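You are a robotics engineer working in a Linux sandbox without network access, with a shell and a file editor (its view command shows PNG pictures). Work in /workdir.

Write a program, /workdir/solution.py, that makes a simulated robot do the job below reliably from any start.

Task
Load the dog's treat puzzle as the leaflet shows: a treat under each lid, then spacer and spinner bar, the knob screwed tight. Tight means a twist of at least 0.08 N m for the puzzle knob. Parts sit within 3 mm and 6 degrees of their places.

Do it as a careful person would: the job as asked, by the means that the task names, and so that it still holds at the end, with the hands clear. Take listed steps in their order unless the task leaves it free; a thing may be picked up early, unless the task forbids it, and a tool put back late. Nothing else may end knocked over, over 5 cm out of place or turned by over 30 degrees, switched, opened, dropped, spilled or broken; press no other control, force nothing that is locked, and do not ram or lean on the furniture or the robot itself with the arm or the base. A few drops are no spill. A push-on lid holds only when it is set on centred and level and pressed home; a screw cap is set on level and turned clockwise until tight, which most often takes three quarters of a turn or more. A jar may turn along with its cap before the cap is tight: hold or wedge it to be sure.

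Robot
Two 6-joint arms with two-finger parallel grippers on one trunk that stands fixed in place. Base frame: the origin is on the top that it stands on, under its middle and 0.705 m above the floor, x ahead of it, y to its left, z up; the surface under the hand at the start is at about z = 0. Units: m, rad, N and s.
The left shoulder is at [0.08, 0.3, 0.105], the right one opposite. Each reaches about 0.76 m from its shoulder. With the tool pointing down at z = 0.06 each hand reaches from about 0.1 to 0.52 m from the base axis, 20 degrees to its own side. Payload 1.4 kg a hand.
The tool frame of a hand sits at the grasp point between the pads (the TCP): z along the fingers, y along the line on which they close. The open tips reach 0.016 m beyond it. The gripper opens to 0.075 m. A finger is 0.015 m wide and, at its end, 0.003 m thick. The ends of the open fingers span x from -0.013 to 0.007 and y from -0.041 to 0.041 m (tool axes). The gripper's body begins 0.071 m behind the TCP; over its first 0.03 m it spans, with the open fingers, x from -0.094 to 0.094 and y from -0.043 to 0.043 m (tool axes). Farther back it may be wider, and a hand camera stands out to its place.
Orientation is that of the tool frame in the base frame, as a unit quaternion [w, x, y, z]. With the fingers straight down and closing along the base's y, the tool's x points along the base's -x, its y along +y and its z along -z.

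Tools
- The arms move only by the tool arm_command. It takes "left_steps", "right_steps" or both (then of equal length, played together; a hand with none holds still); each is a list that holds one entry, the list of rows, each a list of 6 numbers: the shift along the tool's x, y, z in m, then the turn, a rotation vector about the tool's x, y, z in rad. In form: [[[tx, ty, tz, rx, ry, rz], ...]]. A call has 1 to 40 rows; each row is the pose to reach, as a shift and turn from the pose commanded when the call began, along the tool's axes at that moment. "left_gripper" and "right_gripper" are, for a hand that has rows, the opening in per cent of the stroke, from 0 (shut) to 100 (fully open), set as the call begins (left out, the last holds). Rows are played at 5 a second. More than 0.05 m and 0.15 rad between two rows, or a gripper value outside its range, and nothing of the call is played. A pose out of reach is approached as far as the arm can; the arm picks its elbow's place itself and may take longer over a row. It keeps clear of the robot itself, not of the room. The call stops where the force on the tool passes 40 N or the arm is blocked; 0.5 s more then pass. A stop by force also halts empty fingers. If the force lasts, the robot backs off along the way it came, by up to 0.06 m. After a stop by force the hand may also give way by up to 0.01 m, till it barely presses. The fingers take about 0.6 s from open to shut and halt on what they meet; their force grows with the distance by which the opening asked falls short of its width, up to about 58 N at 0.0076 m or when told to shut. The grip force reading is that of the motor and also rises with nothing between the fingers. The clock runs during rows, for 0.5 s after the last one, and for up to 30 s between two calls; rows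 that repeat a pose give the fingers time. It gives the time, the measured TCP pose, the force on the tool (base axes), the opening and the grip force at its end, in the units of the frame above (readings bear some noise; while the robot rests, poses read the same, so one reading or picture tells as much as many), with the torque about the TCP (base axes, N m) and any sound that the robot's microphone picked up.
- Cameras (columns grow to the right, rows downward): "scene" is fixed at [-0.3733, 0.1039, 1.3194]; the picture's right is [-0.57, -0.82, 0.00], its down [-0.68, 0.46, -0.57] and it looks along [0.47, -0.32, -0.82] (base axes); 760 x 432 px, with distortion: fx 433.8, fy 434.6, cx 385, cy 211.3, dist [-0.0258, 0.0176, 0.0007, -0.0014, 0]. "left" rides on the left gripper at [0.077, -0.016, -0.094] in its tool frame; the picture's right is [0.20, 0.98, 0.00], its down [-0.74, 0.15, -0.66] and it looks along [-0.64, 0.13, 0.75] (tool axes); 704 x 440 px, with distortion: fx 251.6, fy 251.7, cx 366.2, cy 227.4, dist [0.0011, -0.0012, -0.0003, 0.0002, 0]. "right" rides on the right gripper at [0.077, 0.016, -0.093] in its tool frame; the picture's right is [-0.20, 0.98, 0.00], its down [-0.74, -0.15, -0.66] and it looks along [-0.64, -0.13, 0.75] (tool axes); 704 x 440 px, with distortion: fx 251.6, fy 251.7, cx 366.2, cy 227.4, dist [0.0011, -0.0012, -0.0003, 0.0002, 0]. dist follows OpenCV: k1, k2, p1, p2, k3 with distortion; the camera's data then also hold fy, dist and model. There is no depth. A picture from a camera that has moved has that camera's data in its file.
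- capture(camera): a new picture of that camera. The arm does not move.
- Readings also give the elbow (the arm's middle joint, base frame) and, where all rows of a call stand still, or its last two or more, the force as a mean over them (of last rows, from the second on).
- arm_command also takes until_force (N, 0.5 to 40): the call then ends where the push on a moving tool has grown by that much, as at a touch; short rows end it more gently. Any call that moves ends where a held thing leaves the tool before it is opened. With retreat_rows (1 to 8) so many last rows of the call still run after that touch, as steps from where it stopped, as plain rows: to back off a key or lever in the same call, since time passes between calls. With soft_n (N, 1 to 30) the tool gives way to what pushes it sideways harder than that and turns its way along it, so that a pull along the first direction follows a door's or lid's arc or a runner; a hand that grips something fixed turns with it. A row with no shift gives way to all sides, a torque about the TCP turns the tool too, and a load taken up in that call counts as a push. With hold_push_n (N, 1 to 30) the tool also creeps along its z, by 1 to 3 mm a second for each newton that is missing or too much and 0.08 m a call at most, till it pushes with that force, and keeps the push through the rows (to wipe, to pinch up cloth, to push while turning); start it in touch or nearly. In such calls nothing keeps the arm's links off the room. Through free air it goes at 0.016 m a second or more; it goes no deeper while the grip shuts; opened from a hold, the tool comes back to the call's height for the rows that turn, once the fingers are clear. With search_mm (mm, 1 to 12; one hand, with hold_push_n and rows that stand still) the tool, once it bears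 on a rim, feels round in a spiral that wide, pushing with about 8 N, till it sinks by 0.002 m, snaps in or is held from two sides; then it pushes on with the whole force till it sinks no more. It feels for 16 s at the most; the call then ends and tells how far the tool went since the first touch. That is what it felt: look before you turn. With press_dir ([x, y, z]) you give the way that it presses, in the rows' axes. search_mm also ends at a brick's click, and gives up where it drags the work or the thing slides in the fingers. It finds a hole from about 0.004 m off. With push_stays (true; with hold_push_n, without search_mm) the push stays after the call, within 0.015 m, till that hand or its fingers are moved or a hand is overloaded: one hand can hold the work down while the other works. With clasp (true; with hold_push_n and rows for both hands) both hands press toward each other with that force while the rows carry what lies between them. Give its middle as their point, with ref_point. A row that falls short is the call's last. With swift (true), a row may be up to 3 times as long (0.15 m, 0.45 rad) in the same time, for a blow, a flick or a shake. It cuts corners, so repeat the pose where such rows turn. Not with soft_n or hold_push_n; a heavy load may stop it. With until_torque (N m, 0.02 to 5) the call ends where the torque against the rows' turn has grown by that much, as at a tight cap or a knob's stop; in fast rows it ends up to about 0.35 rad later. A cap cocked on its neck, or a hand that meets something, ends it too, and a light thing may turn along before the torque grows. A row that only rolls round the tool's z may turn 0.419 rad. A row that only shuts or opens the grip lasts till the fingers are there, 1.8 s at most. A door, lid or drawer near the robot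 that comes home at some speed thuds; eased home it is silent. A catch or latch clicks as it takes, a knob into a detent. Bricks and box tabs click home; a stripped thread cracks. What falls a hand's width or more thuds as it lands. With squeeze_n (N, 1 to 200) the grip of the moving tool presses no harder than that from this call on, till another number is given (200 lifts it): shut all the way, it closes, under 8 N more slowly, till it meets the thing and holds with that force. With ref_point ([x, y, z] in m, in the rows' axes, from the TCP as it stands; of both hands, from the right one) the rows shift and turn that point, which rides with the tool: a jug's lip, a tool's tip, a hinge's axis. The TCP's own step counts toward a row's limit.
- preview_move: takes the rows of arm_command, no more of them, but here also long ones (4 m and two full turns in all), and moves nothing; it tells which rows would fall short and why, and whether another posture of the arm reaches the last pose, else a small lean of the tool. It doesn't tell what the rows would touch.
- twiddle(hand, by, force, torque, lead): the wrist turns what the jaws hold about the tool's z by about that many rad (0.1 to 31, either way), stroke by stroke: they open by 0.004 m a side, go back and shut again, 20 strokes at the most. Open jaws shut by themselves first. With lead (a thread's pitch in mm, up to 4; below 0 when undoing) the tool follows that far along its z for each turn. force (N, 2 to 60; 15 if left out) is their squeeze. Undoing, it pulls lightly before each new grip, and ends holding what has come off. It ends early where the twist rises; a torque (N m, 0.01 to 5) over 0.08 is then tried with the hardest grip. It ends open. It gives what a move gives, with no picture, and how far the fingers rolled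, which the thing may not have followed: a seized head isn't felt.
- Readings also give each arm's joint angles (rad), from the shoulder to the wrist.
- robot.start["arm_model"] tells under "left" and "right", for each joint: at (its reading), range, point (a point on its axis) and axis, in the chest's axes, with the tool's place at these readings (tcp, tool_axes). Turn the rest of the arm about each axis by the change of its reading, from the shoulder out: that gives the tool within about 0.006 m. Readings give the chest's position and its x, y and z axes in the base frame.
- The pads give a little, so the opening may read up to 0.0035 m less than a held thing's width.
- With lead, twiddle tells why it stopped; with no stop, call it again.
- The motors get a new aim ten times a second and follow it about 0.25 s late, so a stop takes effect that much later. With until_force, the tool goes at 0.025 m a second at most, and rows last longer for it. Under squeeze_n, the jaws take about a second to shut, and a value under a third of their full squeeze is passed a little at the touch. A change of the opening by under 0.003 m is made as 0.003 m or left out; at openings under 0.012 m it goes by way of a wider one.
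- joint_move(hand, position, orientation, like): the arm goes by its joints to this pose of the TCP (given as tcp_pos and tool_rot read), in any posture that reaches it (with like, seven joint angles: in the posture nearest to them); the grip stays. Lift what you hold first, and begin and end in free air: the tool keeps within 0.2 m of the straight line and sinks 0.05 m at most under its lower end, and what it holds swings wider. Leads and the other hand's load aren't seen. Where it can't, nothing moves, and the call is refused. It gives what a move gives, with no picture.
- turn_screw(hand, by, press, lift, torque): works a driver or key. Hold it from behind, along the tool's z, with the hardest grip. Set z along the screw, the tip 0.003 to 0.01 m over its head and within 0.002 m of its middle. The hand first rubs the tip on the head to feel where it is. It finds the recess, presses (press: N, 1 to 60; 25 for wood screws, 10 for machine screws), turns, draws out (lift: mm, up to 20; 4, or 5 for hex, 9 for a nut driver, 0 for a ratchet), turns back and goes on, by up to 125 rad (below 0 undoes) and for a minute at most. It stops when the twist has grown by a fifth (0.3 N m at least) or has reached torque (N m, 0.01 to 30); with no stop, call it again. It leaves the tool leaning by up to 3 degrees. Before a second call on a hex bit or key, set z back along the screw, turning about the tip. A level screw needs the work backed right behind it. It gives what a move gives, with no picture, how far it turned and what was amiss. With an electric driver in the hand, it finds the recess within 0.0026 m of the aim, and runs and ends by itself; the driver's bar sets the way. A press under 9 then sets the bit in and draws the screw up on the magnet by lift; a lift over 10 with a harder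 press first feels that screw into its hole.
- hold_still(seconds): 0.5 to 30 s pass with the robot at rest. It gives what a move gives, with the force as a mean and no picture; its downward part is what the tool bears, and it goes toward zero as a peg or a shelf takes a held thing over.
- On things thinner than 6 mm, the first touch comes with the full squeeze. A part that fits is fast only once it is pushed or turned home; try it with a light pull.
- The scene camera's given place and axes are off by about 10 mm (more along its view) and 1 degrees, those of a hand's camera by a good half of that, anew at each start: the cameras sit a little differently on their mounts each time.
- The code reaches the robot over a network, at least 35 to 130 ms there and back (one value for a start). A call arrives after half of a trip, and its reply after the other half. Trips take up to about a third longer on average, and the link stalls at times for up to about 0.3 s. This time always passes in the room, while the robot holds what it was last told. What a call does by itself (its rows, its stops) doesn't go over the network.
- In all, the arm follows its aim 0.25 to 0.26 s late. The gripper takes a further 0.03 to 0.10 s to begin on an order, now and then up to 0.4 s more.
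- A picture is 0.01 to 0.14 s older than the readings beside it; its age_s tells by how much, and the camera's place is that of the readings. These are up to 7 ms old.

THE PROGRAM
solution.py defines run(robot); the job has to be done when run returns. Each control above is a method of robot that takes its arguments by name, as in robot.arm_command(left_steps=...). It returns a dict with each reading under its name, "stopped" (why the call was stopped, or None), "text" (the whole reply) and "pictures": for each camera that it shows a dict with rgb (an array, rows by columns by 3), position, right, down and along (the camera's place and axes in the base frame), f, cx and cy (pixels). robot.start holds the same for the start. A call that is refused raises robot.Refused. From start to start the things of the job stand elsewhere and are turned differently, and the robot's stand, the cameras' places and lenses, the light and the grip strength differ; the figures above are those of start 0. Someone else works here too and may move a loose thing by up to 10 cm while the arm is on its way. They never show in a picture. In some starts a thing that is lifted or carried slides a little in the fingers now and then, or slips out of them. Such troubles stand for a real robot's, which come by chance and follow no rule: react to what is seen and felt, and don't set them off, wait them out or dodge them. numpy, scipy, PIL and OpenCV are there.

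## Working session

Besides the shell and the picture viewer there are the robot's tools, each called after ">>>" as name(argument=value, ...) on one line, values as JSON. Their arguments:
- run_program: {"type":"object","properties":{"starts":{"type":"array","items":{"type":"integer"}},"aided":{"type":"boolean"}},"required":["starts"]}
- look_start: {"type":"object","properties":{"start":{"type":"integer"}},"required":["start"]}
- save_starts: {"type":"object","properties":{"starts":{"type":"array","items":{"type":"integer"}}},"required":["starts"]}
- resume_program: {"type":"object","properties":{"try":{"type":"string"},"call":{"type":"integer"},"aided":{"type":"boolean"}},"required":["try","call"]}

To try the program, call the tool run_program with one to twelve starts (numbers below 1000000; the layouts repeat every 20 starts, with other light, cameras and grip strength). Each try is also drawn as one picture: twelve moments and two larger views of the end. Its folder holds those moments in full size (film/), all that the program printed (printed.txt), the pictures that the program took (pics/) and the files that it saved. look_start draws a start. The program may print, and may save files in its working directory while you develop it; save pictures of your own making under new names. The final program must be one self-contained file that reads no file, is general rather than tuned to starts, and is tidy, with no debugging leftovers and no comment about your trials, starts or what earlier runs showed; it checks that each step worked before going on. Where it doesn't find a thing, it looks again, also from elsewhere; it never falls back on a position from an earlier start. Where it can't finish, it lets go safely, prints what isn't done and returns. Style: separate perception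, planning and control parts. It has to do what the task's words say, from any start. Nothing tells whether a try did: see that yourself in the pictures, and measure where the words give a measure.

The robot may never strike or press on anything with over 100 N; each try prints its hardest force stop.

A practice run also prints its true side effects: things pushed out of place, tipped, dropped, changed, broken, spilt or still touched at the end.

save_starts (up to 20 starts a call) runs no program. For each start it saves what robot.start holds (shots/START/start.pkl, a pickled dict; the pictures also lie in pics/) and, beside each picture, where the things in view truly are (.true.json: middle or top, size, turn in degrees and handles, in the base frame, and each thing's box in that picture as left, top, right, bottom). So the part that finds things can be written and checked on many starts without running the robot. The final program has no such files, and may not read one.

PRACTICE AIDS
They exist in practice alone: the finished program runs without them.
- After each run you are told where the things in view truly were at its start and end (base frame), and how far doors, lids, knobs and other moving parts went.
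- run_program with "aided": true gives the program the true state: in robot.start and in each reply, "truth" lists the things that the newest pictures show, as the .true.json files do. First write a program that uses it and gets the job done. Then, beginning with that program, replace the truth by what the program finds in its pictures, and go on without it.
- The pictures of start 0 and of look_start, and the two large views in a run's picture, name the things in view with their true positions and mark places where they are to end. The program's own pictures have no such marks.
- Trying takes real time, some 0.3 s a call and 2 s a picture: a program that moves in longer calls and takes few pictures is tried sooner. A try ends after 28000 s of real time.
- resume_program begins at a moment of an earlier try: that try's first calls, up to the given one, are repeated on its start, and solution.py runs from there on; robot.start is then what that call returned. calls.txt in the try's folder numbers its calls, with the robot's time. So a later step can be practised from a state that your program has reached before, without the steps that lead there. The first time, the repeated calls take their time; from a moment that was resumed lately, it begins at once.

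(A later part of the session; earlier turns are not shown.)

View /workdir/runs/012_start51/film.png

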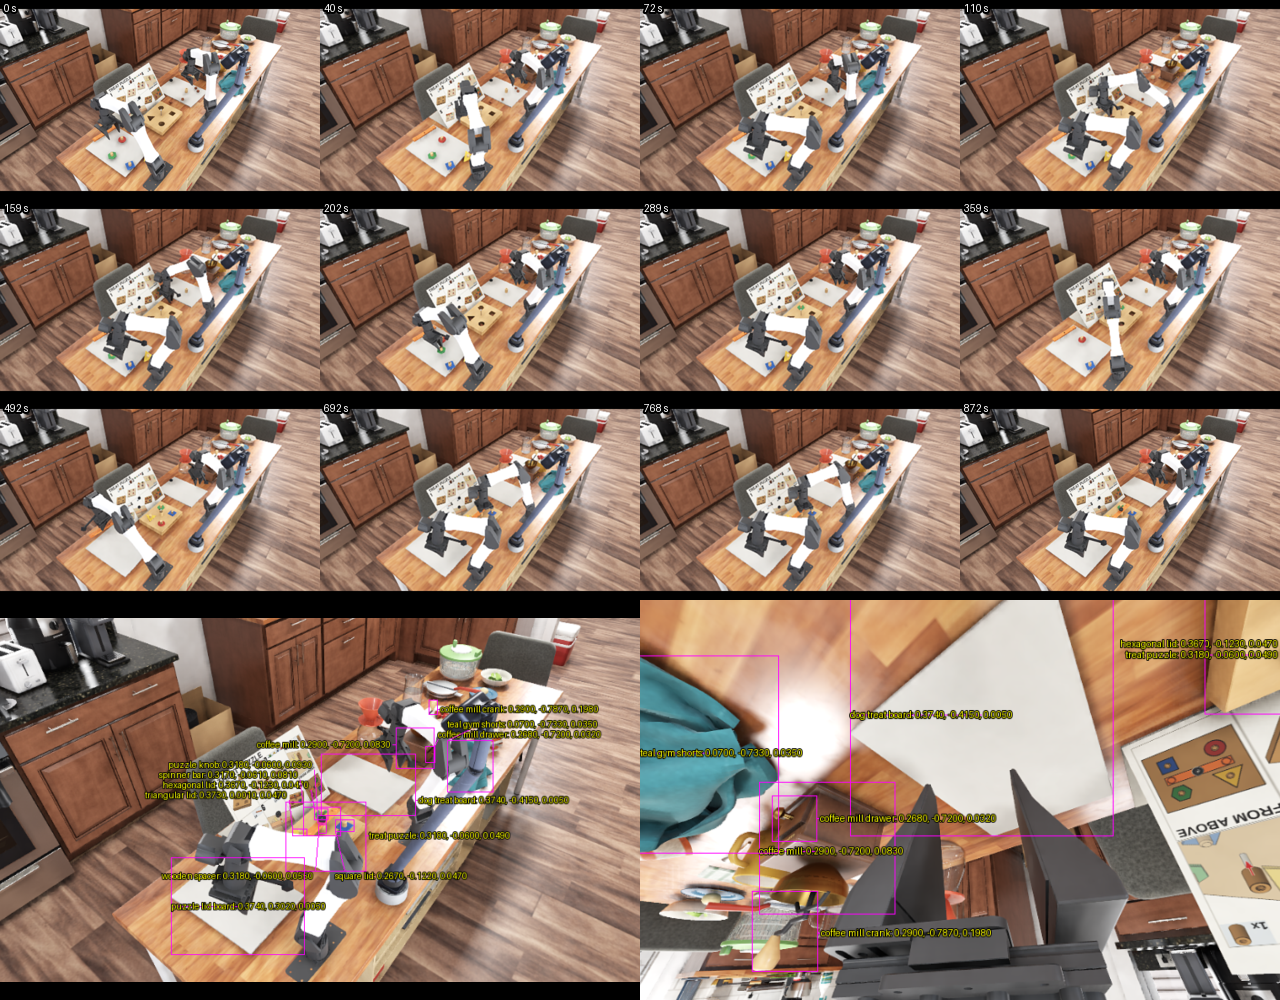

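```bash
cd /workdir && wc -l src/*.py && cat src/00_head.py src/10_geometry.py src/50_planning.py
```

```text
    17 src/00_head.py
   149 src/10_geometry.py
   267 src/20_shapes.py
   217 src/30_fit.py
   123 src/35_calibration.py
    97 src/37_search.py
   361 src/40_scene.py
   369 src/50_planning.py
   206 src/60_control.py
   483 src/70_job.py
   124 src/90_dev.py
  2413 total
"""Load the dog's treat puzzle: treats, lids, spacer, spinner bar and knob, in the leaflet's order.

The file has five parts: geometry, the shapes of the things, perception, planning and control.
The hand cameras fit the known shapes to the edges in their pictures. The puzzle doubles as the
target on which the arms' joint readings are calibrated.
"""

from collections import Counter
from dataclasses import dataclass, field
from functools import cached_property, lru_cache

import cv2
import numpy as np
from scipy.linalg import block_diag
from scipy.spatial import ConvexHull
from scipy.spatial.transform import Rotation

# ----------------------------------------------------------------------------
# Geometry: poses are 4 x 4 matrices in the robot's base frame
# ----------------------------------------------------------------------------

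UP = np.array([0.0, 0.0, 1.0])
DOWN = np.diag([-1.0, 1.0, -1.0])       # tool axes with the fingers straight down
YAWS = np.radians(np.arange(0, 360, 15))


def unit(v):
    v = np.asarray(v, float)
    return v / np.maximum(np.linalg.norm(v, axis=-1, keepdims=True), 1e-12)


def wrap(angle, period=2 * np.pi):
    return (angle + period / 2) % period - period / 2


def turn(rotvec):
    rotvec = np.array(rotvec, float)
    return Rotation.from_rotvec(rotvec.reshape(-1, 3)).as_matrix().reshape(rotvec.shape + (3,))


def rotvec_of(rot):
    return Rotation.from_matrix(rot).as_rotvec()


def turn_z(angle):
    return turn(np.multiply.outer(angle, UP))


def turn_onto(a, b):
    """The smallest rotation that takes direction a to direction b."""
    a, b = unit(a), unit(b)
    axis = np.cross(a, b)
    return turn(unit(axis) * np.arctan2(np.linalg.norm(axis), a @ b))


def pose(rot=np.eye(3), pos=np.zeros(3)):
    rot, pos = np.asarray(rot, float), np.asarray(pos, float)
    out = np.zeros(np.broadcast_shapes(rot.shape[:-2], pos.shape[:-1]) + (4, 4))
    out[..., :3, :3], out[..., :3, 3], out[..., 3, 3] = rot, pos, 1.0
    return out


def inverse(frame):
    rot = np.swapaxes(frame[..., :3, :3], -1, -2)
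    return pose(rot, -np.einsum("...ij,...j->...i", rot, frame[..., :3, 3]))


def apply(frame, points):
    """Points (n, 3) taken from the frame, or from a stack of frames, to its parent."""
    return np.asarray(points) @ np.swapaxes(frame[..., :3, :3], -1, -2) + frame[..., None, :3, 3]


def shifted(frame, offset):
    out = np.array(frame)
    out[..., :3, 3] += offset
    return out


def nudged(frame, step):
    """The frame shifted by step[:3] and turned about its own origin by step[3:]."""
    return pose(turn(step[3:]) @ frame[:3, :3], frame[:3, 3] + step[:3])


def step_between(a, b):
    """The step for which nudged(a, step) is b."""
    return np.r_[b[:3, 3] - a[:3, 3], rotvec_of(b[:3, :3] @ a[:3, :3].T)]


def between(a, b, count):
    """Evenly spaced poses after a, up to and including b."""
    step = step_between(a, b)
    share = np.arange(1, count + 1)[:, None] / count
    return pose(turn(share * step[3:]) @ a[:3, :3], a[:3, 3] + share * step[:3])


def tilt_of(frame):
    return np.arccos(np.clip(frame[..., 2, 2], -1.0, 1.0))


def yaw_of(frame):
    rot = turn_onto(frame[:3, 2], UP) @ frame[:3, :3]
    return np.arctan2(rot[1, 0], rot[0, 0])


def gap_xy(a, b):
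    return np.linalg.norm(np.asarray(a)[..., :2] - np.asarray(b)[..., :2], axis=-1)


def pose_gap(frames, frame):
    """How far poses are from a given one, in metres, with 0.1 m for a radian."""
    cosine = (np.einsum("...ij,ij->...", frames[..., :3, :3], frame[:3, :3]) - 1.0) / 2
    return np.linalg.norm(frames[..., :3, 3] - frame[:3, 3], axis=-1) + 0.1 * np.arccos(np.clip(cosine, -1.0, 1.0))


class Kinematics:
    """Forward and inverse kinematics of one arm, from the robot's own description."""

    JOINTS = [0, 1, 3, 4, 5, 6]
    SQUARE = np.array([0.0, 0.0, np.pi / 2, np.pi / 2, np.pi / 2, 0.0])   # upper arm up, tool down

    def __init__(self, start, side):
        model, chest = start["arm_model"][side], np.array(start["chest position"])
        self.limits = np.array(model["range"])[self.JOINTS]
        self.zero = np.array(model["at"])[self.JOINTS]
        self.points = np.array(model["point"])[self.JOINTS] + chest
        self.axes = unit(np.array(model["axis"])[self.JOINTS])
        self.home = pose(turn(rotvec_of(np.array(model["tool_axes"]).T)), np.array(model["tcp"]) + chest)
        links = self.links(self.SQUARE)
        self.points = np.array([apply(link, [p])[0] for link, p in zip(links, self.points)])
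        self.axes = np.round([link[:3, :3] @ a for link, a in zip(links, self.axes)])
        self.home = pose(DOWN, (links[5] @ self.home)[:3, 3])
        self.zero = self.SQUARE
        self.base = np.r_[self.points[0, :2], 0.0]
        self.wrist = np.r_[self.points[5, :2], self.points[4, 2]]

    def links(self, q):
        """How far each link has moved from its place in the square posture: (..., 6, 4, 4)."""
        q = np.asarray(q, float)
        rot = turn((q - self.zero)[..., None] * self.axes)
        out = pose(rot, self.points - np.einsum("...ij,...j->...i", rot, self.points))
        for joint in range(1, 6):
            out[..., joint, :, :] = out[..., joint - 1, :, :] @ out[..., joint, :, :]
        return out

    def forward(self, q):
        return self.links(q)[..., 5, :, :] @ self.home

    def solve(self, tools):
        """Joint angles (elbow up) for a stack of tool poses; NaN where they are out of reach."""
        move = np.reshape(tools, (-1, 4, 4)) @ inverse(self.home)
        wrist = apply(move, [self.wrist])[:, 0] - self.base
        swing = np.arctan2(wrist[:, 1], wrist[:, 0])
        rot = turn_z(-swing) @ move[:, :3, :3]
        pitch = np.arctan2(rot[:, 0, 2], rot[:, 2, 2])
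        side = -np.arcsin(np.clip(rot[:, 1, 2], -1.0, 1.0))
        roll = np.arctan2(rot[:, 1, 0], rot[:, 1, 1])
        upper, fore = self.points[2] - self.points[1], self.points[3] - self.points[2]
        a, b, drop = np.linalg.norm(upper), np.linalg.norm(fore), self.points[3, 2] - self.wrist[2]
        out = np.hypot(wrist[:, 0], wrist[:, 1]) + drop * np.sin(pitch) - (self.points[1, 0] - self.base[0])
        high = wrist[:, 2] + drop * np.cos(pitch) - self.points[1, 2]
        cosine = (out ** 2 + high ** 2 - a * a - b * b) / (2 * a * b)
        bend = np.arccos(np.where(np.abs(cosine) < 1.0, cosine, np.nan))
        shoulder = np.arctan2(out, high) - np.arctan2(b * np.sin(bend), a + b * np.cos(bend))
        elbow = bend - np.arctan2(fore[0], fore[2])
        q = np.c_[swing, shoulder, elbow, pitch - shoulder - elbow, side, roll] * self.axes.sum(axis=1)
        return (q + self.zero).reshape(np.shape(tools)[:-2] + (6,))


# ----------------------------------------------------------------------------
# Planning
# ----------------------------------------------------------------------------

LEANS = np.radians(np.arange(-78, 79, 6))
APPROACH = 50 * MM          # from how far back along its fingers the hand comes to a grasp
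LOOKOUT_OPENING = 50 * MM   # enough to see between the fingers
GRIP_ROOM = 18 * MM         # how much wider than a part the fingers are on the way to it
WORK_WIDTH = 0.55           # beyond this distance to either side of the puzzle other things may stand
CLUTTER_HEIGHT = 0.22       # how tall those may be
COMFORT = np.array([3, 10, 12, 10, 15]) * MM    # wanted clearance from floor, furniture, stand, small things, clutter


def leaning(yaw, lean):
    """Tool axes with the fingers down, leaning by this angle toward the direction of the yaw."""
    return turn_z(yaw) @ turn(np.multiply.outer(lean, [0.0, -1.0, 0.0])) @ DOWN


def grasps(kind):
    """Tool poses in a part's frame, by yaw and lean."""
    rot = leaning(YAWS[:, None], LEANS)
    return pose(rot, kind.hold * UP - kind.depth * rot[..., 2])


def backed(tools, distance):
    return shifted(tools, -distance * tools[..., :3, 2])


def lowered(kind, frame, level):
    """The part's pose moved up or down until it touches this level."""
    return shifted(frame, (level - apply(frame, kind.shape.corners)[:, 2].min()) * UP)


def symmetries(kind):
    """Turns about a part's axis that leave it the same."""
    return pose(turn_z(YAWS[::len(YAWS) // kind.turns if kind.turns else 1]))


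@lru_cache(maxsize=None)
def hand(side, opening):
    return Shape(gripper(opening).solids[:4] + [BODY, CAMERAS[side], WRIST])


@lru_cache(maxsize=None)
def blades(opening):
    return Shape(gripper(opening).solids[:2])


class Surroundings:
    """What one hand has to keep clear of at the moment."""

    def __init__(self, scene, side, other_tool, apart_from=None):
        self.side, self.scene, self.arm = side, scene, scene.calibration.arms[side]
        other_hand = apply(other_tool, np.r_[PALM.corners, CAMERAS[side].corners, [[0, 0, 0.02]]])
        self.furniture = [(Solid(np.r_[other_hand, other_hand + 0.2 * UP] / MM), np.eye(4))]
        self.points = np.zeros((0, 3))
        if scene.stage is not None:
            self.furniture += [(BLOCK, scene.puzzle), (LEAFLET.solids[0], scene.stage)]
            small = [(task.kind.shape, scene.puzzle @ place) for task, place in scene.fitted.items()]
            small += [(Shape([POST]), scene.puzzle)]
            small += [(thing.kind.shape, thing.pose) for thing in scene.loose() if thing is not apart_from]
            self.points = np.concatenate([apply(frame, shape.skin) for shape, frame in small])

    def clearances(self, joints, opening, load=None):
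        """Distances (n, 5) of the hand and its load from the floor, furniture, stand, small things and clutter."""
        tools, shape = self.scene.calibration.tool(self.side, joints), hand(self.side, round(opening, 3))
        bodies = [(solid, np.eye(4)) for solid in shape.solids]
        skin = np.r_[shape.skin[shape.skin[:, 2] > -15 * MM], shape.skin[::3], shape.corners]
        if load:
            bodies += [(solid, load.pose) for solid in load.kind.shape.solids]
            skin = np.r_[skin, apply(load.pose, load.kind.shape.skin[::2])]
        margin = np.clip(-skin[:, 2] / 10, 0.0, 6 * MM)
        true, read = apply(tools, skin), apply(self.arm.forward(joints), skin)
        floor = true[..., 2] - self.scene.floor.height(true)
        furniture = np.min([solid.distance(apply(inverse(frame), true)) for solid, frame in self.furniture], axis=0)
        stand = np.full(floor.shape, 1.0)
        for solid in STAND:
            near = solid.distance(tools[:, :3, 3]) < 0.16
            stand[near] = np.minimum(stand[near], np.minimum(solid.distance(true[near]), solid.distance(read[near])))
        points = self.points[np.any(gap_xy(self.points[:, None], tools[::8, :3, 3]) < 0.17, axis=1)]
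        small = np.min([solid.distance(apply(inverse(tools @ frame), points)).min(axis=1, initial=1.0)
                        - 5 * MM * (solid in shape.solids[4:]) for solid, frame in bodies], axis=0)
        aside = 0.0 if self.scene.stage is None else np.abs(apply(inverse(self.scene.stage), true)[..., 1])
        clutter = np.maximum(WORK_WIDTH - aside, true[..., 2] - CLUTTER_HEIGHT).min(axis=1)
        return np.c_[np.min(np.array([floor, furniture, stand]) - margin, axis=2).T, small, clutter]

    def strain(self, joints):
        """How awkward postures are for the arm; infinite out of its reach."""
        low, high = self.arm.limits.T + np.array([[0, 0, 0.5, 0, 0, 0], [0] * 6])
        room = np.minimum(joints - low, high - joints)
        cost = np.sum(np.clip(1.0 - room / [0.3, 0.3, 0.4, 0.15, 0.3, 0.3], 0.0, None) ** 2, axis=-1)
        cost += 0.1 * joints[..., 5] ** 2 + 0.5 * (joints[..., 4] - np.pi / 2) ** 2
        return np.where(np.all(room > 0.03, axis=-1), cost, np.inf)

    def cost(self, tools, opening, hovers=None):
        """The cost of having the hand at these poses, after coming by way of the hovers."""
        cost = (np.arccos(np.clip(-tools[..., 2, 2], -1.0, 1.0)) / np.radians(35)) ** 2
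        for share, poses in [(1.0, tools)] + ([] if hovers is None else [(0.5, hovers)]):
            joints = self.scene.calibration.joints(self.side, poses)
            cost += share * self.strain(joints)
            able = np.isfinite(cost)
            if able.any():
                room = self.clearances(joints[able], opening)
                cramp = 2 * share * np.sum(np.clip(1.0 - room / COMFORT, 0.0, None) ** 2, axis=1)
                cost[able] += np.where(room[:, :4].min(axis=1) > -2 * MM, cramp, np.inf)
        return np.nan_to_num(cost, nan=np.inf, posinf=np.inf)


@dataclass
class Transfer:
    """How a part is to be moved: to its place in the puzzle or, if level is given, to a stop on the way."""

    cost: float
    side: str
    tool: np.ndarray            # the tool's pose at the grasp
    part: np.ndarray            # the part's pose that goes with that
    goal: np.ndarray = None
    level: float = None


class Planner:
    """Chooses the hand, the grasp, the places to look from and the way there."""

    RELAY_COST = 2.5
    # Where, along the tool's x and y, a part is tried in turn till it goes in.
    PECKS = np.array([[0, 0], [0, 0], [1.5, 0], [-1.5, 0], [0, 1.5], [0, -1.5], [3, 0], [-3, 0]]) * MM
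    CIRCLES = np.array([2.0, 3.0, 4.0]) * MM     # on which a lid that rests on its well's rim is rubbed

    def __init__(self, scene, tool_of):
        self.scene, self.tool_of = scene, tool_of
        self.barred = []        # (side, tool pose) where the arm did not get to
        self.lookouts = []      # tool poses from which a hand has looked for something

    def surroundings(self, side, apart_from=None):
        other = SIDES[1 - SIDES.index(side)]
        return Surroundings(self.scene, side, self.parked(other), apart_from)

    def station(self, side, azimuth, radius, height, lean):
        """A tool pose in cylinder coordinates round the arm's foot; the azimuth counts outward."""
        yaw = np.radians(azimuth if side == "left" else -azimuth)
        place = self.scene.calibration.arms[side].base + turn_z(yaw) @ [radius, 0.0, height]
        return pose(leaning(yaw, np.radians(lean)), place)

    def parked(self, side):
        return self.station(side, 25, 0.18, 0.17, 14)

    def unbarred(self, side, tools):
        cost = np.zeros(tools.shape[:-2])
        for tool in [tool for arm, tool in self.barred if arm == side]:
            cost += 4.0 * (pose_gap(tools, tool) < 0.03)
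        return cost

    def lookout(self, point, distance, sides=SIDES):
        """The best hand and tool pose for seeing this point from this far, in a new way: (side, pose), or None."""
        spot = np.array([77 * MM, 0.0, -94 * MM]) + distance * np.array([-0.4, 0.0, 0.92])
        rot = leaning(YAWS[:, None], np.radians(np.arange(0, 37, 6)))
        tools, options = pose(rot, point - rot @ spot), []
        for side in sides:
            cost = self.surroundings(side).cost(tools, LOOKOUT_OPENING, shifted(tools, 5 * MM * UP))
            cost += self.unbarred(side, tools) + 0.5 * pose_gap(tools, self.tool_of(side))
            cost += sum(2.0 * np.exp(-(pose_gap(tools, tool) / 0.08) ** 2) for tool in self.lookouts)
            options.append((cost.min(), side, tools.reshape(-1, 4, 4)[cost.argmin()]))
        cost, side, tool = min(options, key=lambda option: option[0])
        if not np.isfinite(cost):
            return None
        self.lookouts.append(tool)
        return side, tool

    def search_places(self, last):
        """Points to look at for a part that was last at this one: twice there, then all round the puzzle."""
        grid = at_height(np.mgrid[-0.16:0.25:0.18, -0.45:0.5:0.18].reshape(2, -1).T, -0.02)
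        grid = sorted(apply(self.scene.stage, grid), key=lambda point: gap_xy(point, last))
        return [np.r_[last[:2], 0.02]] * 2 + grid

    def pick_costs(self, around, kind, part):
        """Tool poses for gripping a part at this pose, raised as the floor demands, and their costs."""
        tools, opening = part @ grasps(kind), kind.width + GRIP_ROOM
        tips = apply(tools, blades(round(opening, 3)).corners)
        lack = np.clip(np.max(self.scene.floor.height(tips) + COMFORT[0] - tips[..., 2], axis=-1), 0.0, 5 * MM)
        tools = shifted(tools, lack[..., None] * UP)
        cost = around.cost(tools, opening, backed(tools, APPROACH)) + self.unbarred(around.side, tools)
        if kind.flats:
            askew = np.abs(wrap(YAWS, 2 * np.pi / kind.flats))[:, None]
            cost += np.where(askew < 0.01, 0.0, 1.5 + 3.0 * askew if kind is TREAT else np.inf)
        return tools, cost + (lack / (4 * MM)) ** 2 + 0.5 * LEANS ** 2

    def place_costs(self, around, task):
        """The cost of fitting the part in the puzzle, for each grasp."""
        kind, place = task.kind, self.scene.puzzle @ task.place
        tools = shifted(place, task.release * UP) @ grasps(kind)
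        cost = around.cost(tools, kind.width + 10 * MM, shifted(tools, (task.entry - task.release + 0.015) * UP))
        cost += self.unbarred(around.side, tools) + (3.0 if task.entry > 0.012 and kind is not TREAT else 1.0) * LEANS ** 2
        step = len(YAWS) // len(symmetries(kind))
        cost = np.tile(cost.reshape(-1, step, len(LEANS)).min(axis=0), (len(YAWS) // step, 1))
        if kind is KNOB:
            cost[:, np.abs(LEANS) > 0.01] = np.inf
        return cost

    def ways_to_take(self, thing):
        """Poses that a part may be treated as having, each with a cost for how far it is from the true one."""
        ways = [(thing.pose, 0.0)]
        if thing.kind is SPACER and tilt_of(thing.pose) > 1.0:
            ways.append((thing.pose @ pose(turn([np.pi, 0.0, 0.0])), 0.0))
        if thing.kind is BAR:
            ways += [(thing.pose @ pose(turn([roll, 0.0, 0.0])), 25 * abs(roll))
                     for roll in (-0.26, -0.13, 0.13, 0.26)]
        return ways

    def transfer(self, thing, task, inertia=0.4):
        """The best way to get a part to its place, or a step nearer to it; None if there is no way.

        The inertia makes grasps cheaper over which a hand already hovers."""
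        kind = thing.kind
        around = {side: self.surroundings(side, thing) for side in SIDES}
        places = {side: self.place_costs(around[side], task) for side in SIDES}
        picks, options = [], []
        for side in SIDES:
            for part, awry in self.ways_to_take(thing):
                tools, cost = self.pick_costs(around[side], kind, part)
                cost += awry + inertia * (np.minimum(pose_gap(backed(tools, APPROACH), self.tool_of(side)) / 0.08, 1.0) - 1.0)
                if np.isfinite(cost).any():
                    picks.append((side, part, tools, cost))
                    total = cost + places[side] + 2.0 * awry
                    options.append(Transfer(total.min(), side, tools.reshape(-1, 4, 4)[total.argmin()], part))
        if options and min(option.cost for option in options) > self.RELAY_COST + 1.0:
            options += self.relays(thing, around, picks, places)
        return min((option for option in options if np.isfinite(option.cost)), key=lambda o: o.cost, default=None)

    def relays(self, thing, around, picks, places):
        """Ways to set a part down on a flat spot from which one of the hands can take it on."""
        kind, count, options = thing.kind, len(YAWS), []
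        turned = (np.arange(count)[:, None] + np.arange(count)) % count     # by the part's yaw and the grasp's
        tilt = np.abs(LEANS[:, None] - LEANS) / np.radians(kind.topple + 0.01)
        tilt = np.where(tilt <= 1.0, 5.0 * tilt ** 2, np.inf)
        givers = {side for side, *_ in picks}
        takers = [side for side in SIDES if np.isfinite(places[side]).any()]
        for spot, level, flat in self.spots(thing, [(giver, taker) for giver in givers for taker in takers]):
            there = {side: self.pick_costs(around[side], kind, spot)[1][turned] for side in {*givers, *takers}}
            onward = np.min([(there[side] + places[side]).min(axis=(1, 2)) for side in takers], axis=0)
            onward = np.where(flat, np.minimum(onward, 30.0), np.inf)
            for side, part, tools, cost in picks:
                total = cost[:, :, None] + there[side][:, :, None] + tilt + onward[:, None, None, None]
                yaw, grasp, lean, end = np.unravel_index(total.argmin(), total.shape)
                goal = spot @ pose(turn_z(YAWS[yaw])) @ grasps(kind)[grasp, end] @ inverse(grasps(kind)[grasp, lean])
                way = gap_xy(spot[:3, 3], thing.place)
                options.append(Transfer(total.min() + self.RELAY_COST + way, side, tools[grasp, lean], part,
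                                        lowered(kind, goal, level), level))
        return options

    def spots(self, thing, pairs):
        """Free spots that suit these pairs of hands: the part's pose there, their level, and its fitting yaws."""
        scene, kind = self.scene, thing.kind
        grid = at_height(np.mgrid[0.12:0.48:0.02, -0.5:0.5:0.02].reshape(2, -1).T, 0.0)
        bottom = kind.shape.skin[kind.shape.skin[:, 2] < 1 * MM - kind.foot][::2, :2]
        footprint = apply(pose(turn_z(YAWS)), at_height(np.r_[bottom + 12 * MM * unit(bottom), ring(22 * MM, 12)], 0.0))
        points = grid[:, None, None] + footprint
        table, board = (share.min(axis=2) for share in scene.floor.shares(points))
        flat = (np.maximum(table, board) > 0.6) & ~scene.over_puzzle(points, 15 * MM).any(axis=2)
        for other in scene.loose():
            if other is not thing:
                flat &= gap_xy(points, other.place).min(axis=2) > np.abs(other.kind.patch).max() + 25 * MM
        chosen = []
        for pair in pairs:
            rank = sum((gap_xy(grid, scene.calibration.arms[side].base) - 0.3) ** 2 for side in pair)
            rank = rank + 0.02 * gap_xy(grid, thing.place) + np.where(flat.any(axis=1), 0.01 - 0.01 * flat.mean(1), np.inf)
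            for _ in range(5):
                if np.isfinite(rank.min()):
                    chosen.append(rank.argmin())
                    rank[gap_xy(grid, grid[chosen[-1]]) < 0.05] = np.inf
        for index in set(chosen):
            level = BOARD_HEIGHT * (board[index].max() > table[index].max())
            yield pose(pos=grid[index] + (level + kind.foot) * UP), level, flat[index]

    def best_goal(self, side, load, goals, lift):
        """Which of these poses for a held part suits the hand best; None if none will do."""
        tools = goals @ inverse(load.pose)
        cost = self.surroundings(side).cost(tools, load.kind.width + 10 * MM, shifted(tools, lift * UP))
        cost += self.unbarred(side, tools)
        return cost.argmin() if np.isfinite(cost.min()) else None

    def way_out(self, side, tool, opening, load):
        """Tool poses that lead up into free air, take a held part off the post and get clear of the stand."""
        rise = 3 * MM
        if load and gap_xy((tool @ load.pose)[:3, 3], self.scene.puzzle[:3, 3]) < 0.02:
            rise = max(rise, PUZZLE_HEIGHT + POST_TOP + load.kind.foot - (tool @ load.pose)[2, 3])
        ends = pose(tool[:3, :3], tool[:3, 3] + at_height(np.r_[[[0.0, 0.0]], ring(20 * MM, 8)], rise + 0.025))
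        joints = self.scene.calibration.joints(side, ends)
        able, room = np.isfinite(joints).all(axis=1), np.full(len(ends), -1.0)
        if able.any():
            room[able] = self.surroundings(side).clearances(joints[able], opening)[:, 2]
        return [shifted(tool, rise * UP), ends[np.argmax(np.minimum(room, 20 * MM))]]

    def put_aside(self, side, load, tool):
        """A pose in which to set a held part down, as upright as can be, and the level there."""
        kind, around, options = load.kind, self.surroundings(side), []
        leans = np.radians(np.arange(-36, 37, 6))
        tools = pose(leaning(YAWS[:, None], leans))
        parts = tools @ load.pose
        for spot, level, flat in self.spots(Thing(kind, tool @ load.pose, None), [(side, side)]):
            place = spot[:3, 3] - parts[..., :3, 3]
            place[..., 2] = level - apply(parts, kind.shape.corners)[..., 2].min(axis=-1)
            yaws = np.round(np.arctan2(parts[..., 1, 0], parts[..., 0, 0]) / YAWS[1]).astype(int)
            cost = around.cost(shifted(tools, place + 2 * MM * UP), kind.width + GRIP_ROOM) + 10 * tilt_of(parts)
            cost = np.where(flat[yaws], cost, np.inf)
            options.append((cost.min(), shifted(parts, place).reshape(-1, 4, 4)[cost.argmin()], level))
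        cost, part, level = min(options, key=lambda option: option[0], default=(np.inf, None, None))
        return (part, level) if np.isfinite(cost) else None

    def spin(self, bar, goal):
        """The hand, and its grasp in the bar's frame, for turning the bar on the post to this goal; or None."""
        grips = np.concatenate([shifted(grasps(BAR)[::len(YAWS) // 2], [x, 0.0, 0.0]) for x in (-0.042, 0.042)])
        options = []
        for side in SIDES:
            around = self.surroundings(side)
            cost = around.cost(bar @ grips, BAR.width + GRIP_ROOM, backed(bar @ grips, APPROACH))
            cost += around.strain(self.scene.calibration.joints(side, goal @ grips)) + self.unbarred(side, bar @ grips)
            options.append((cost.min(), side, grips.reshape(-1, 4, 4)[cost.argmin()]))
        cost, side, grip = min(options, key=lambda option: option[0])
        return (side, grip) if np.isfinite(cost) else None

    def wound(self, tool, angles):
        """The tool's pose turned clockwise round the post by each of these angles."""
        return self.scene.puzzle @ pose(turn_z(-np.asarray(angles))) @ inverse(self.scene.puzzle) @ tool

    def stroke(self, side, knob):
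        """The tool poses of the longest clockwise stroke that this hand can make with the knob, and their cost."""
        tools = knob @ grasps(KNOB)[:, len(LEANS) // 2]
        cost = self.surroundings(side).cost(shifted(tools, 5 * MM * UP), KNOB.width + GRIP_ROOM)
        roll = self.scene.calibration.joints(side, tools)[:, 5]
        order = (np.argmin(np.nan_to_num(np.abs(roll), nan=9.0)) + np.arange(9, -10, -1)) % len(YAWS)
        able = np.isfinite(cost[order]) & (roll[order] > -1.9) & (roll[order] < 1.72)
        order = max(np.split(order, np.nonzero(np.diff(able))[0] + 1), key=lambda run: np.isin(run, order[able]).sum())
        return tools[order], cost[order].mean() + 50.0 / len(order)

    def route(self, side, start, goal, opening, load):
        """A short way in joint space that keeps well clear of everything; None if there is none."""
        around, calibration = self.surroundings(side), self.scene.calibration
        highs = calibration.joints(side, np.array([self.station(side, 0, 0.22, 0.2, 16),
                                                   self.station(side, 0, 0.4, 0.26, 36)]))

        def exits(joints):
            return [joints] + [joints + share * np.r_[0.0, (high - joints)[1:5], 0.0]
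                               for high in highs for share in (0.25, 0.55, 1.0)]

        def length(path):
            return np.linalg.norm(np.diff(path, axis=0) * [1, 1, 1, 0.6, 0.6, 0.3], axis=1).sum()

        best = (0.02, None)
        for path in sorted((np.array([start, a, b, goal]) for a in exits(start) for b in exits(goal)), key=length):
            joints = np.concatenate([np.linspace(a, b, 2 + int(np.abs(b - a).max() / 0.06))
                                     for a, b in zip(path, path[1:])])
            room = around.clearances(joints, opening, load) - [0.03, 0.0, -0.012, 0.0, 0.0]
            places = calibration.tool(side, joints)[:, :3, 3]
            wanted = np.minimum(room[0] + 0.35 * np.linalg.norm(places - places[0], axis=1)[:, None],
                                room[-1] + 0.35 * np.linalg.norm(places - places[-1], axis=1)[:, None])
            lack = np.max(np.minimum(wanted - 3 * MM, 0.025) - room)
            if lack <= 0.0:
                return path[1:]
            if lack < best[0]:
                best = (lack, path[1:])
        return best[1]

    def sink(self, task, tool, opening):
        """How much lower than at this pose the fingers can reach into the task's well."""
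        edges = [np.linspace(*edge, 60) for solid in blades(round(opening, 3)).solids for edge in solid.edges]
        points = apply(inverse(self.scene.puzzle) @ tool, np.concatenate(edges))
        return points[task.cavity.distance(points) > -1.5 * MM, 2].min() - 1.5 * MM
```

```bash
cd /workdir && cat src/60_control.py
```

```text
# ----------------------------------------------------------------------------
# Control: moving an arm
# ----------------------------------------------------------------------------

class Setback(Exception):
    """A step has gone wrong, but may be tried again."""


class Arm:
    """Moves one arm along joint paths, making up for the friction and the play in its joints."""

    FRICTION = np.array([4.0, 13.0, 10.0, 9.0, 5.5, 7.0]) * 1e-3    # rad by which a joint trails its command
    PLAY = np.radians([0.17, 0.05, 0.05, 0.05, 0.05, 0.05])         # by which a link trails its joint's reading
    DEAD_BAND = np.array([0.8, 1.5, 1.2, 1.2, 1.5, 4.0]) * 1e-3     # smaller moves are not worth making
    RUN_UP = np.array([11.0, 4.0, 4.0, 4.0, 6.0, 8.0]) * 1e-3       # enough to take up friction and play

    def __init__(self, robot, calibration, side):
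        self.robot, self.calibration, self.side, self.model = robot, calibration, side, calibration.arms[side]
        self.reply = robot.start
        self.angles = self.model.solve(tool_reading(self.reply, side))
        self.command = self.model.forward(self.angles)      # the pose that the robot was last told
        self.goal = self.angles                             # the joint angles that this was meant to give
        self.unsure = True                                  # whether that pose is only known from the readings
        self.leads = np.array([-self.FRICTION, self.FRICTION])
        self.play = np.zeros(6)
        self.trim = np.zeros(6)             # what the latest picture adds to the calibration
        self.offset = np.zeros(6)           # how far beyond a pose the joints must aim to settle at it
        self.load = None
        self.cast = np.ones(3)              # of the hand camera's colours

    @property
    def joints(self):
        return self.angles - self.play

    @property
    def tool(self):
        return self.calibration.tool(self.side, self.joints + self.trim)

    @property
    def opening(self):
        return self.reply[self.side + "_gripper_width"]

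    @property
    def holds(self):
        return self.load is not None and self.opening > self.load.kind.width - 6 * MM

    def note(self, angles):
        self.play = np.clip(self.play + angles - self.angles, -self.PLAY, self.PLAY)
        self.angles = angles

    def take(self, reply):
        """Take in the reply to a call; tell whether the arm has gone all the way."""
        self.reply, short = reply, "out of reach" in reply["text"]
        self.note(self.model.solve(tool_reading(reply, self.side)))
        if short or reply["stopped"]:
            self.command, self.goal, self.unsure = self.model.forward(self.angles), self.joints, True
        if reply["stopped"]:
            raise Setback(reply["stopped"])
        return not short

    def sync(self):
        """Make sure of the commanded pose by naming it outright; the hand must be in free air."""
        tool = self.model.forward(self.angles + self.leads.mean(axis=0))
        x, y, z, w = Rotation.from_matrix(tool[:3, :3]).as_quat().tolist()
        try:
            reply = self.robot.joint_move(hand=self.side, position=tool[:3, 3].tolist(), orientation=[w, x, y, z],
                                          like=list(self.reply[self.side + "_joint angles"]))
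        except self.robot.Refused:
            return
        self.command, self.unsure = tool, False
        self.take(reply)

    def send(self, rows, **options):
        """Play rows of joint commands, in as many calls and with as many rows between as the limits demand."""
        tools = []
        for tool in self.model.forward(np.clip(rows, self.model.limits[:, 0] + 0.003, self.model.limits[:, 1] - 0.003)):
            last = tools[-1] if tools else self.command
            shift, spin = np.linalg.norm(step_between(last, tool).reshape(2, 3), axis=1)
            tools += list(between(last, tool, 1 + int(max(shift / 0.048, spin / 0.145))))
        while tools:
            steps = inverse(self.command) @ np.array(tools[:40])
            steps = np.c_[steps[:, :3, 3], rotvec_of(steps[:, :3, :3])]
            count = np.argmax(np.r_[np.linalg.norm(steps[:, 3:], axis=1), 9.0] > 2.8)
            self.command, tools = tools[count - 1], tools[count:]
            if not self.take(self.robot.arm_command(**{self.side + "_steps": [steps[:count].tolist()]}, **options)):
                break

    def paced(self, path, pace):
        """Rows along a joint path, easing in and out; at a pace of 1 they are nearly as long as they may be."""
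        fine = np.concatenate([np.linspace(a, b, 8, endpoint=False) for a, b in zip(path, path[1:])] + [path[-1:]])
        tools = self.model.forward(fine)
        shift = np.linalg.norm(np.diff(tools[:, :3, 3], axis=0), axis=1)
        spin = np.linalg.norm(rotvec_of(np.swapaxes(tools[:-1, :3, :3], 1, 2) @ tools[1:, :3, :3]), axis=1)
        effort = np.r_[0.0, np.cumsum(np.maximum(shift / 0.04, spin / 0.125) + 1e-9)]
        speeds = np.zeros(0)
        while speeds.sum() < effort[-1]:
            rank = np.arange(1, len(speeds) + 2)
            speeds = np.minimum(pace, np.minimum(0.35 * rank, 0.25 * rank[::-1]))
        marks = np.cumsum(speeds) / speeds.sum() * effort[-1]
        return np.array([np.interp(marks, effort, column) for column in fine.T]).T

    def drive(self, start, rows, **options):
        """Play rows of joint angles, leading each joint by as much as it trails. Returns the way that each last ran."""
        path = np.vstack([start, rows])
        ways = np.sign(np.diff(path, axis=0)) * (np.ptp(path, axis=0) > self.DEAD_BAND)
        sag, plays = self.leads.mean(axis=0), np.where(ways == 0, self.play, ways * self.PLAY)
        commands = rows + plays + sag + ways * (self.leads[1] - sag)
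        if len(rows) > 3:
            self.play, self.angles = plays[-3], self.joints + plays[-3]
        self.goal = rows[-1]
        self.send(np.vstack([commands, commands[-1], rows[-1] + plays[-1] + sag]), **options)
        self.play = np.where(np.ptp(path, axis=0) > 0.01, plays[-1], self.play)
        return ways[-1]

    def follow(self, path, pace=1.0, touching=False, **options):
        """Go through these joint waypoints. A move in free air teaches how far the joints trail."""
        path = np.vstack([self.joints, path])
        way = self.drive(path[0], self.paced(path, pace), **options)
        if not touching:
            usual = np.array([-self.FRICTION, self.FRICTION])
            self.leads = usual + (self.leads - usual) * np.exp(-np.abs(path[-1] - path[0]).max())
            short = np.clip(self.goal + way * self.PLAY - self.angles, -0.006, 0.006)
            self.leads += np.array([way < 0, way > 0]) * 0.6 * short

    def line(self, poses):
        """Joint angles along straight lines through these tool poses, as far as they are in reach."""
        line = np.concatenate([between(a, b, 1 + int(pose_gap(a, b) / 0.01)) for a, b in zip(poses, poses[1:])])
        joints = self.calibration.joints(self.side, np.r_[poses[:1], line])
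        joints = joints[np.cumsum(np.isnan(joints).any(axis=1)) == 0]
        if len(joints) < 2:
            raise Setback("the way is out of the arm's reach")
        return joints

    def glide(self, tools, pace=0.5, **options):
        """Go in straight lines through these tool poses."""
        self.follow(self.line([self.tool, *tools])[1:] - self.trim, pace, **options)

    def settle(self, tool):
        """Come down to a nearby pose with each joint running the same way every time, so that its miss repeats."""
        goal, *_, higher = self.line([tool, shifted(tool, 4 * MM * UP)]) + self.offset
        run_up = higher - goal + self.RUN_UP * np.where(higher - goal > 0.1 * self.DEAD_BAND, 1.0, -1.0)
        self.drive(self.joints, goal + np.outer([0.95, 1.0, 0.55, 0.2, 0.0], run_up))
        self.play = -np.sign(run_up) * self.PLAY

    def note_miss(self):
        """Learn from the latest picture by how much the arm has missed the pose at which it was to settle."""
        self.offset = self.goal - self.joints - self.trim

    def descend(self, distance, pace=0.12):
        """Carry the last move on, straight down."""
        above = self.calibration.tool(self.side, self.goal - self.offset)
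        line = self.line([above, shifted(above, -distance * UP)])
        self.drive(self.goal, self.paced(self.goal + line - line[0], pace))

    def rub(self, radius):
        """Ease the push of a descent, slide round a circle, and push again in its middle."""
        middle, circle = self.calibration.tool(self.side, self.goal), ring(radius, 10)
        way = at_height(np.r_[[[0.0, 0.0]], circle, circle[:2], [[0.0, 0.0]]], 4 * MM)
        self.drive(self.goal, self.line([middle, *pose(middle[:3, :3], middle[:3, 3] + way), middle]))

    def twist(self, tools, torque):
        """Turn the hand through these poses; tell whether it has met this much torque on the way."""
        try:
            self.glide(tools, 1.0, touching=True, until_torque=torque)
        except Setback:
            if "torque" not in (self.reply["stopped"] or ""):
                raise
            return True
        return False

    def reach(self, tool, tolerance, tries=3):
        """Bring the TCP to a nearby pose, correcting till it is within the tolerance."""
        for _ in range(tries):
            if np.linalg.norm(self.tool[:3, 3] - tool[:3, 3]) > tolerance or pose_gap(self.tool, tool) > 3 * MM:
                self.glide([tool], 0.3)

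    def fingers(self, opening):
        return {self.side + "_gripper": float(np.clip(100 * opening / FULL_OPENING, 0.0, 100.0))}

    def stay(self, rows=1, **options):
        self.take(self.robot.arm_command(**{self.side + "_steps": [[[0.0] * 6] * rows]}, **options))

    def grip(self, squeeze):
        self.stay(2, squeeze_n=squeeze, **self.fingers(0.0))

    def let_go(self, opening):
        self.load = None
        self.stay(2, **self.fingers(opening))

    def snapshot(self):
        """A picture from the hand's camera, taken once the arm has come to rest."""
        for _ in range(3):
            picture = self.robot.capture(camera=self.side)["pictures"][self.side]
            angles = self.calibration.joints_behind(self.side, picture)
            creep = pose_gap(*self.model.forward([angles, self.angles]))
            self.note(angles)
            if creep < 1.2 * MM:
                break
            self.take(self.robot.hold_still(seconds=0.5))
        return Snapshot(picture, self.cast, self.side, self.joints, self.opening, self.load)

    def trust(self, view):
        """Take the tool to be where this picture, the latest, has placed it."""
        self.trim = np.nan_to_num(self.calibration.joints(self.side, view.tool) - view.joints)
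```

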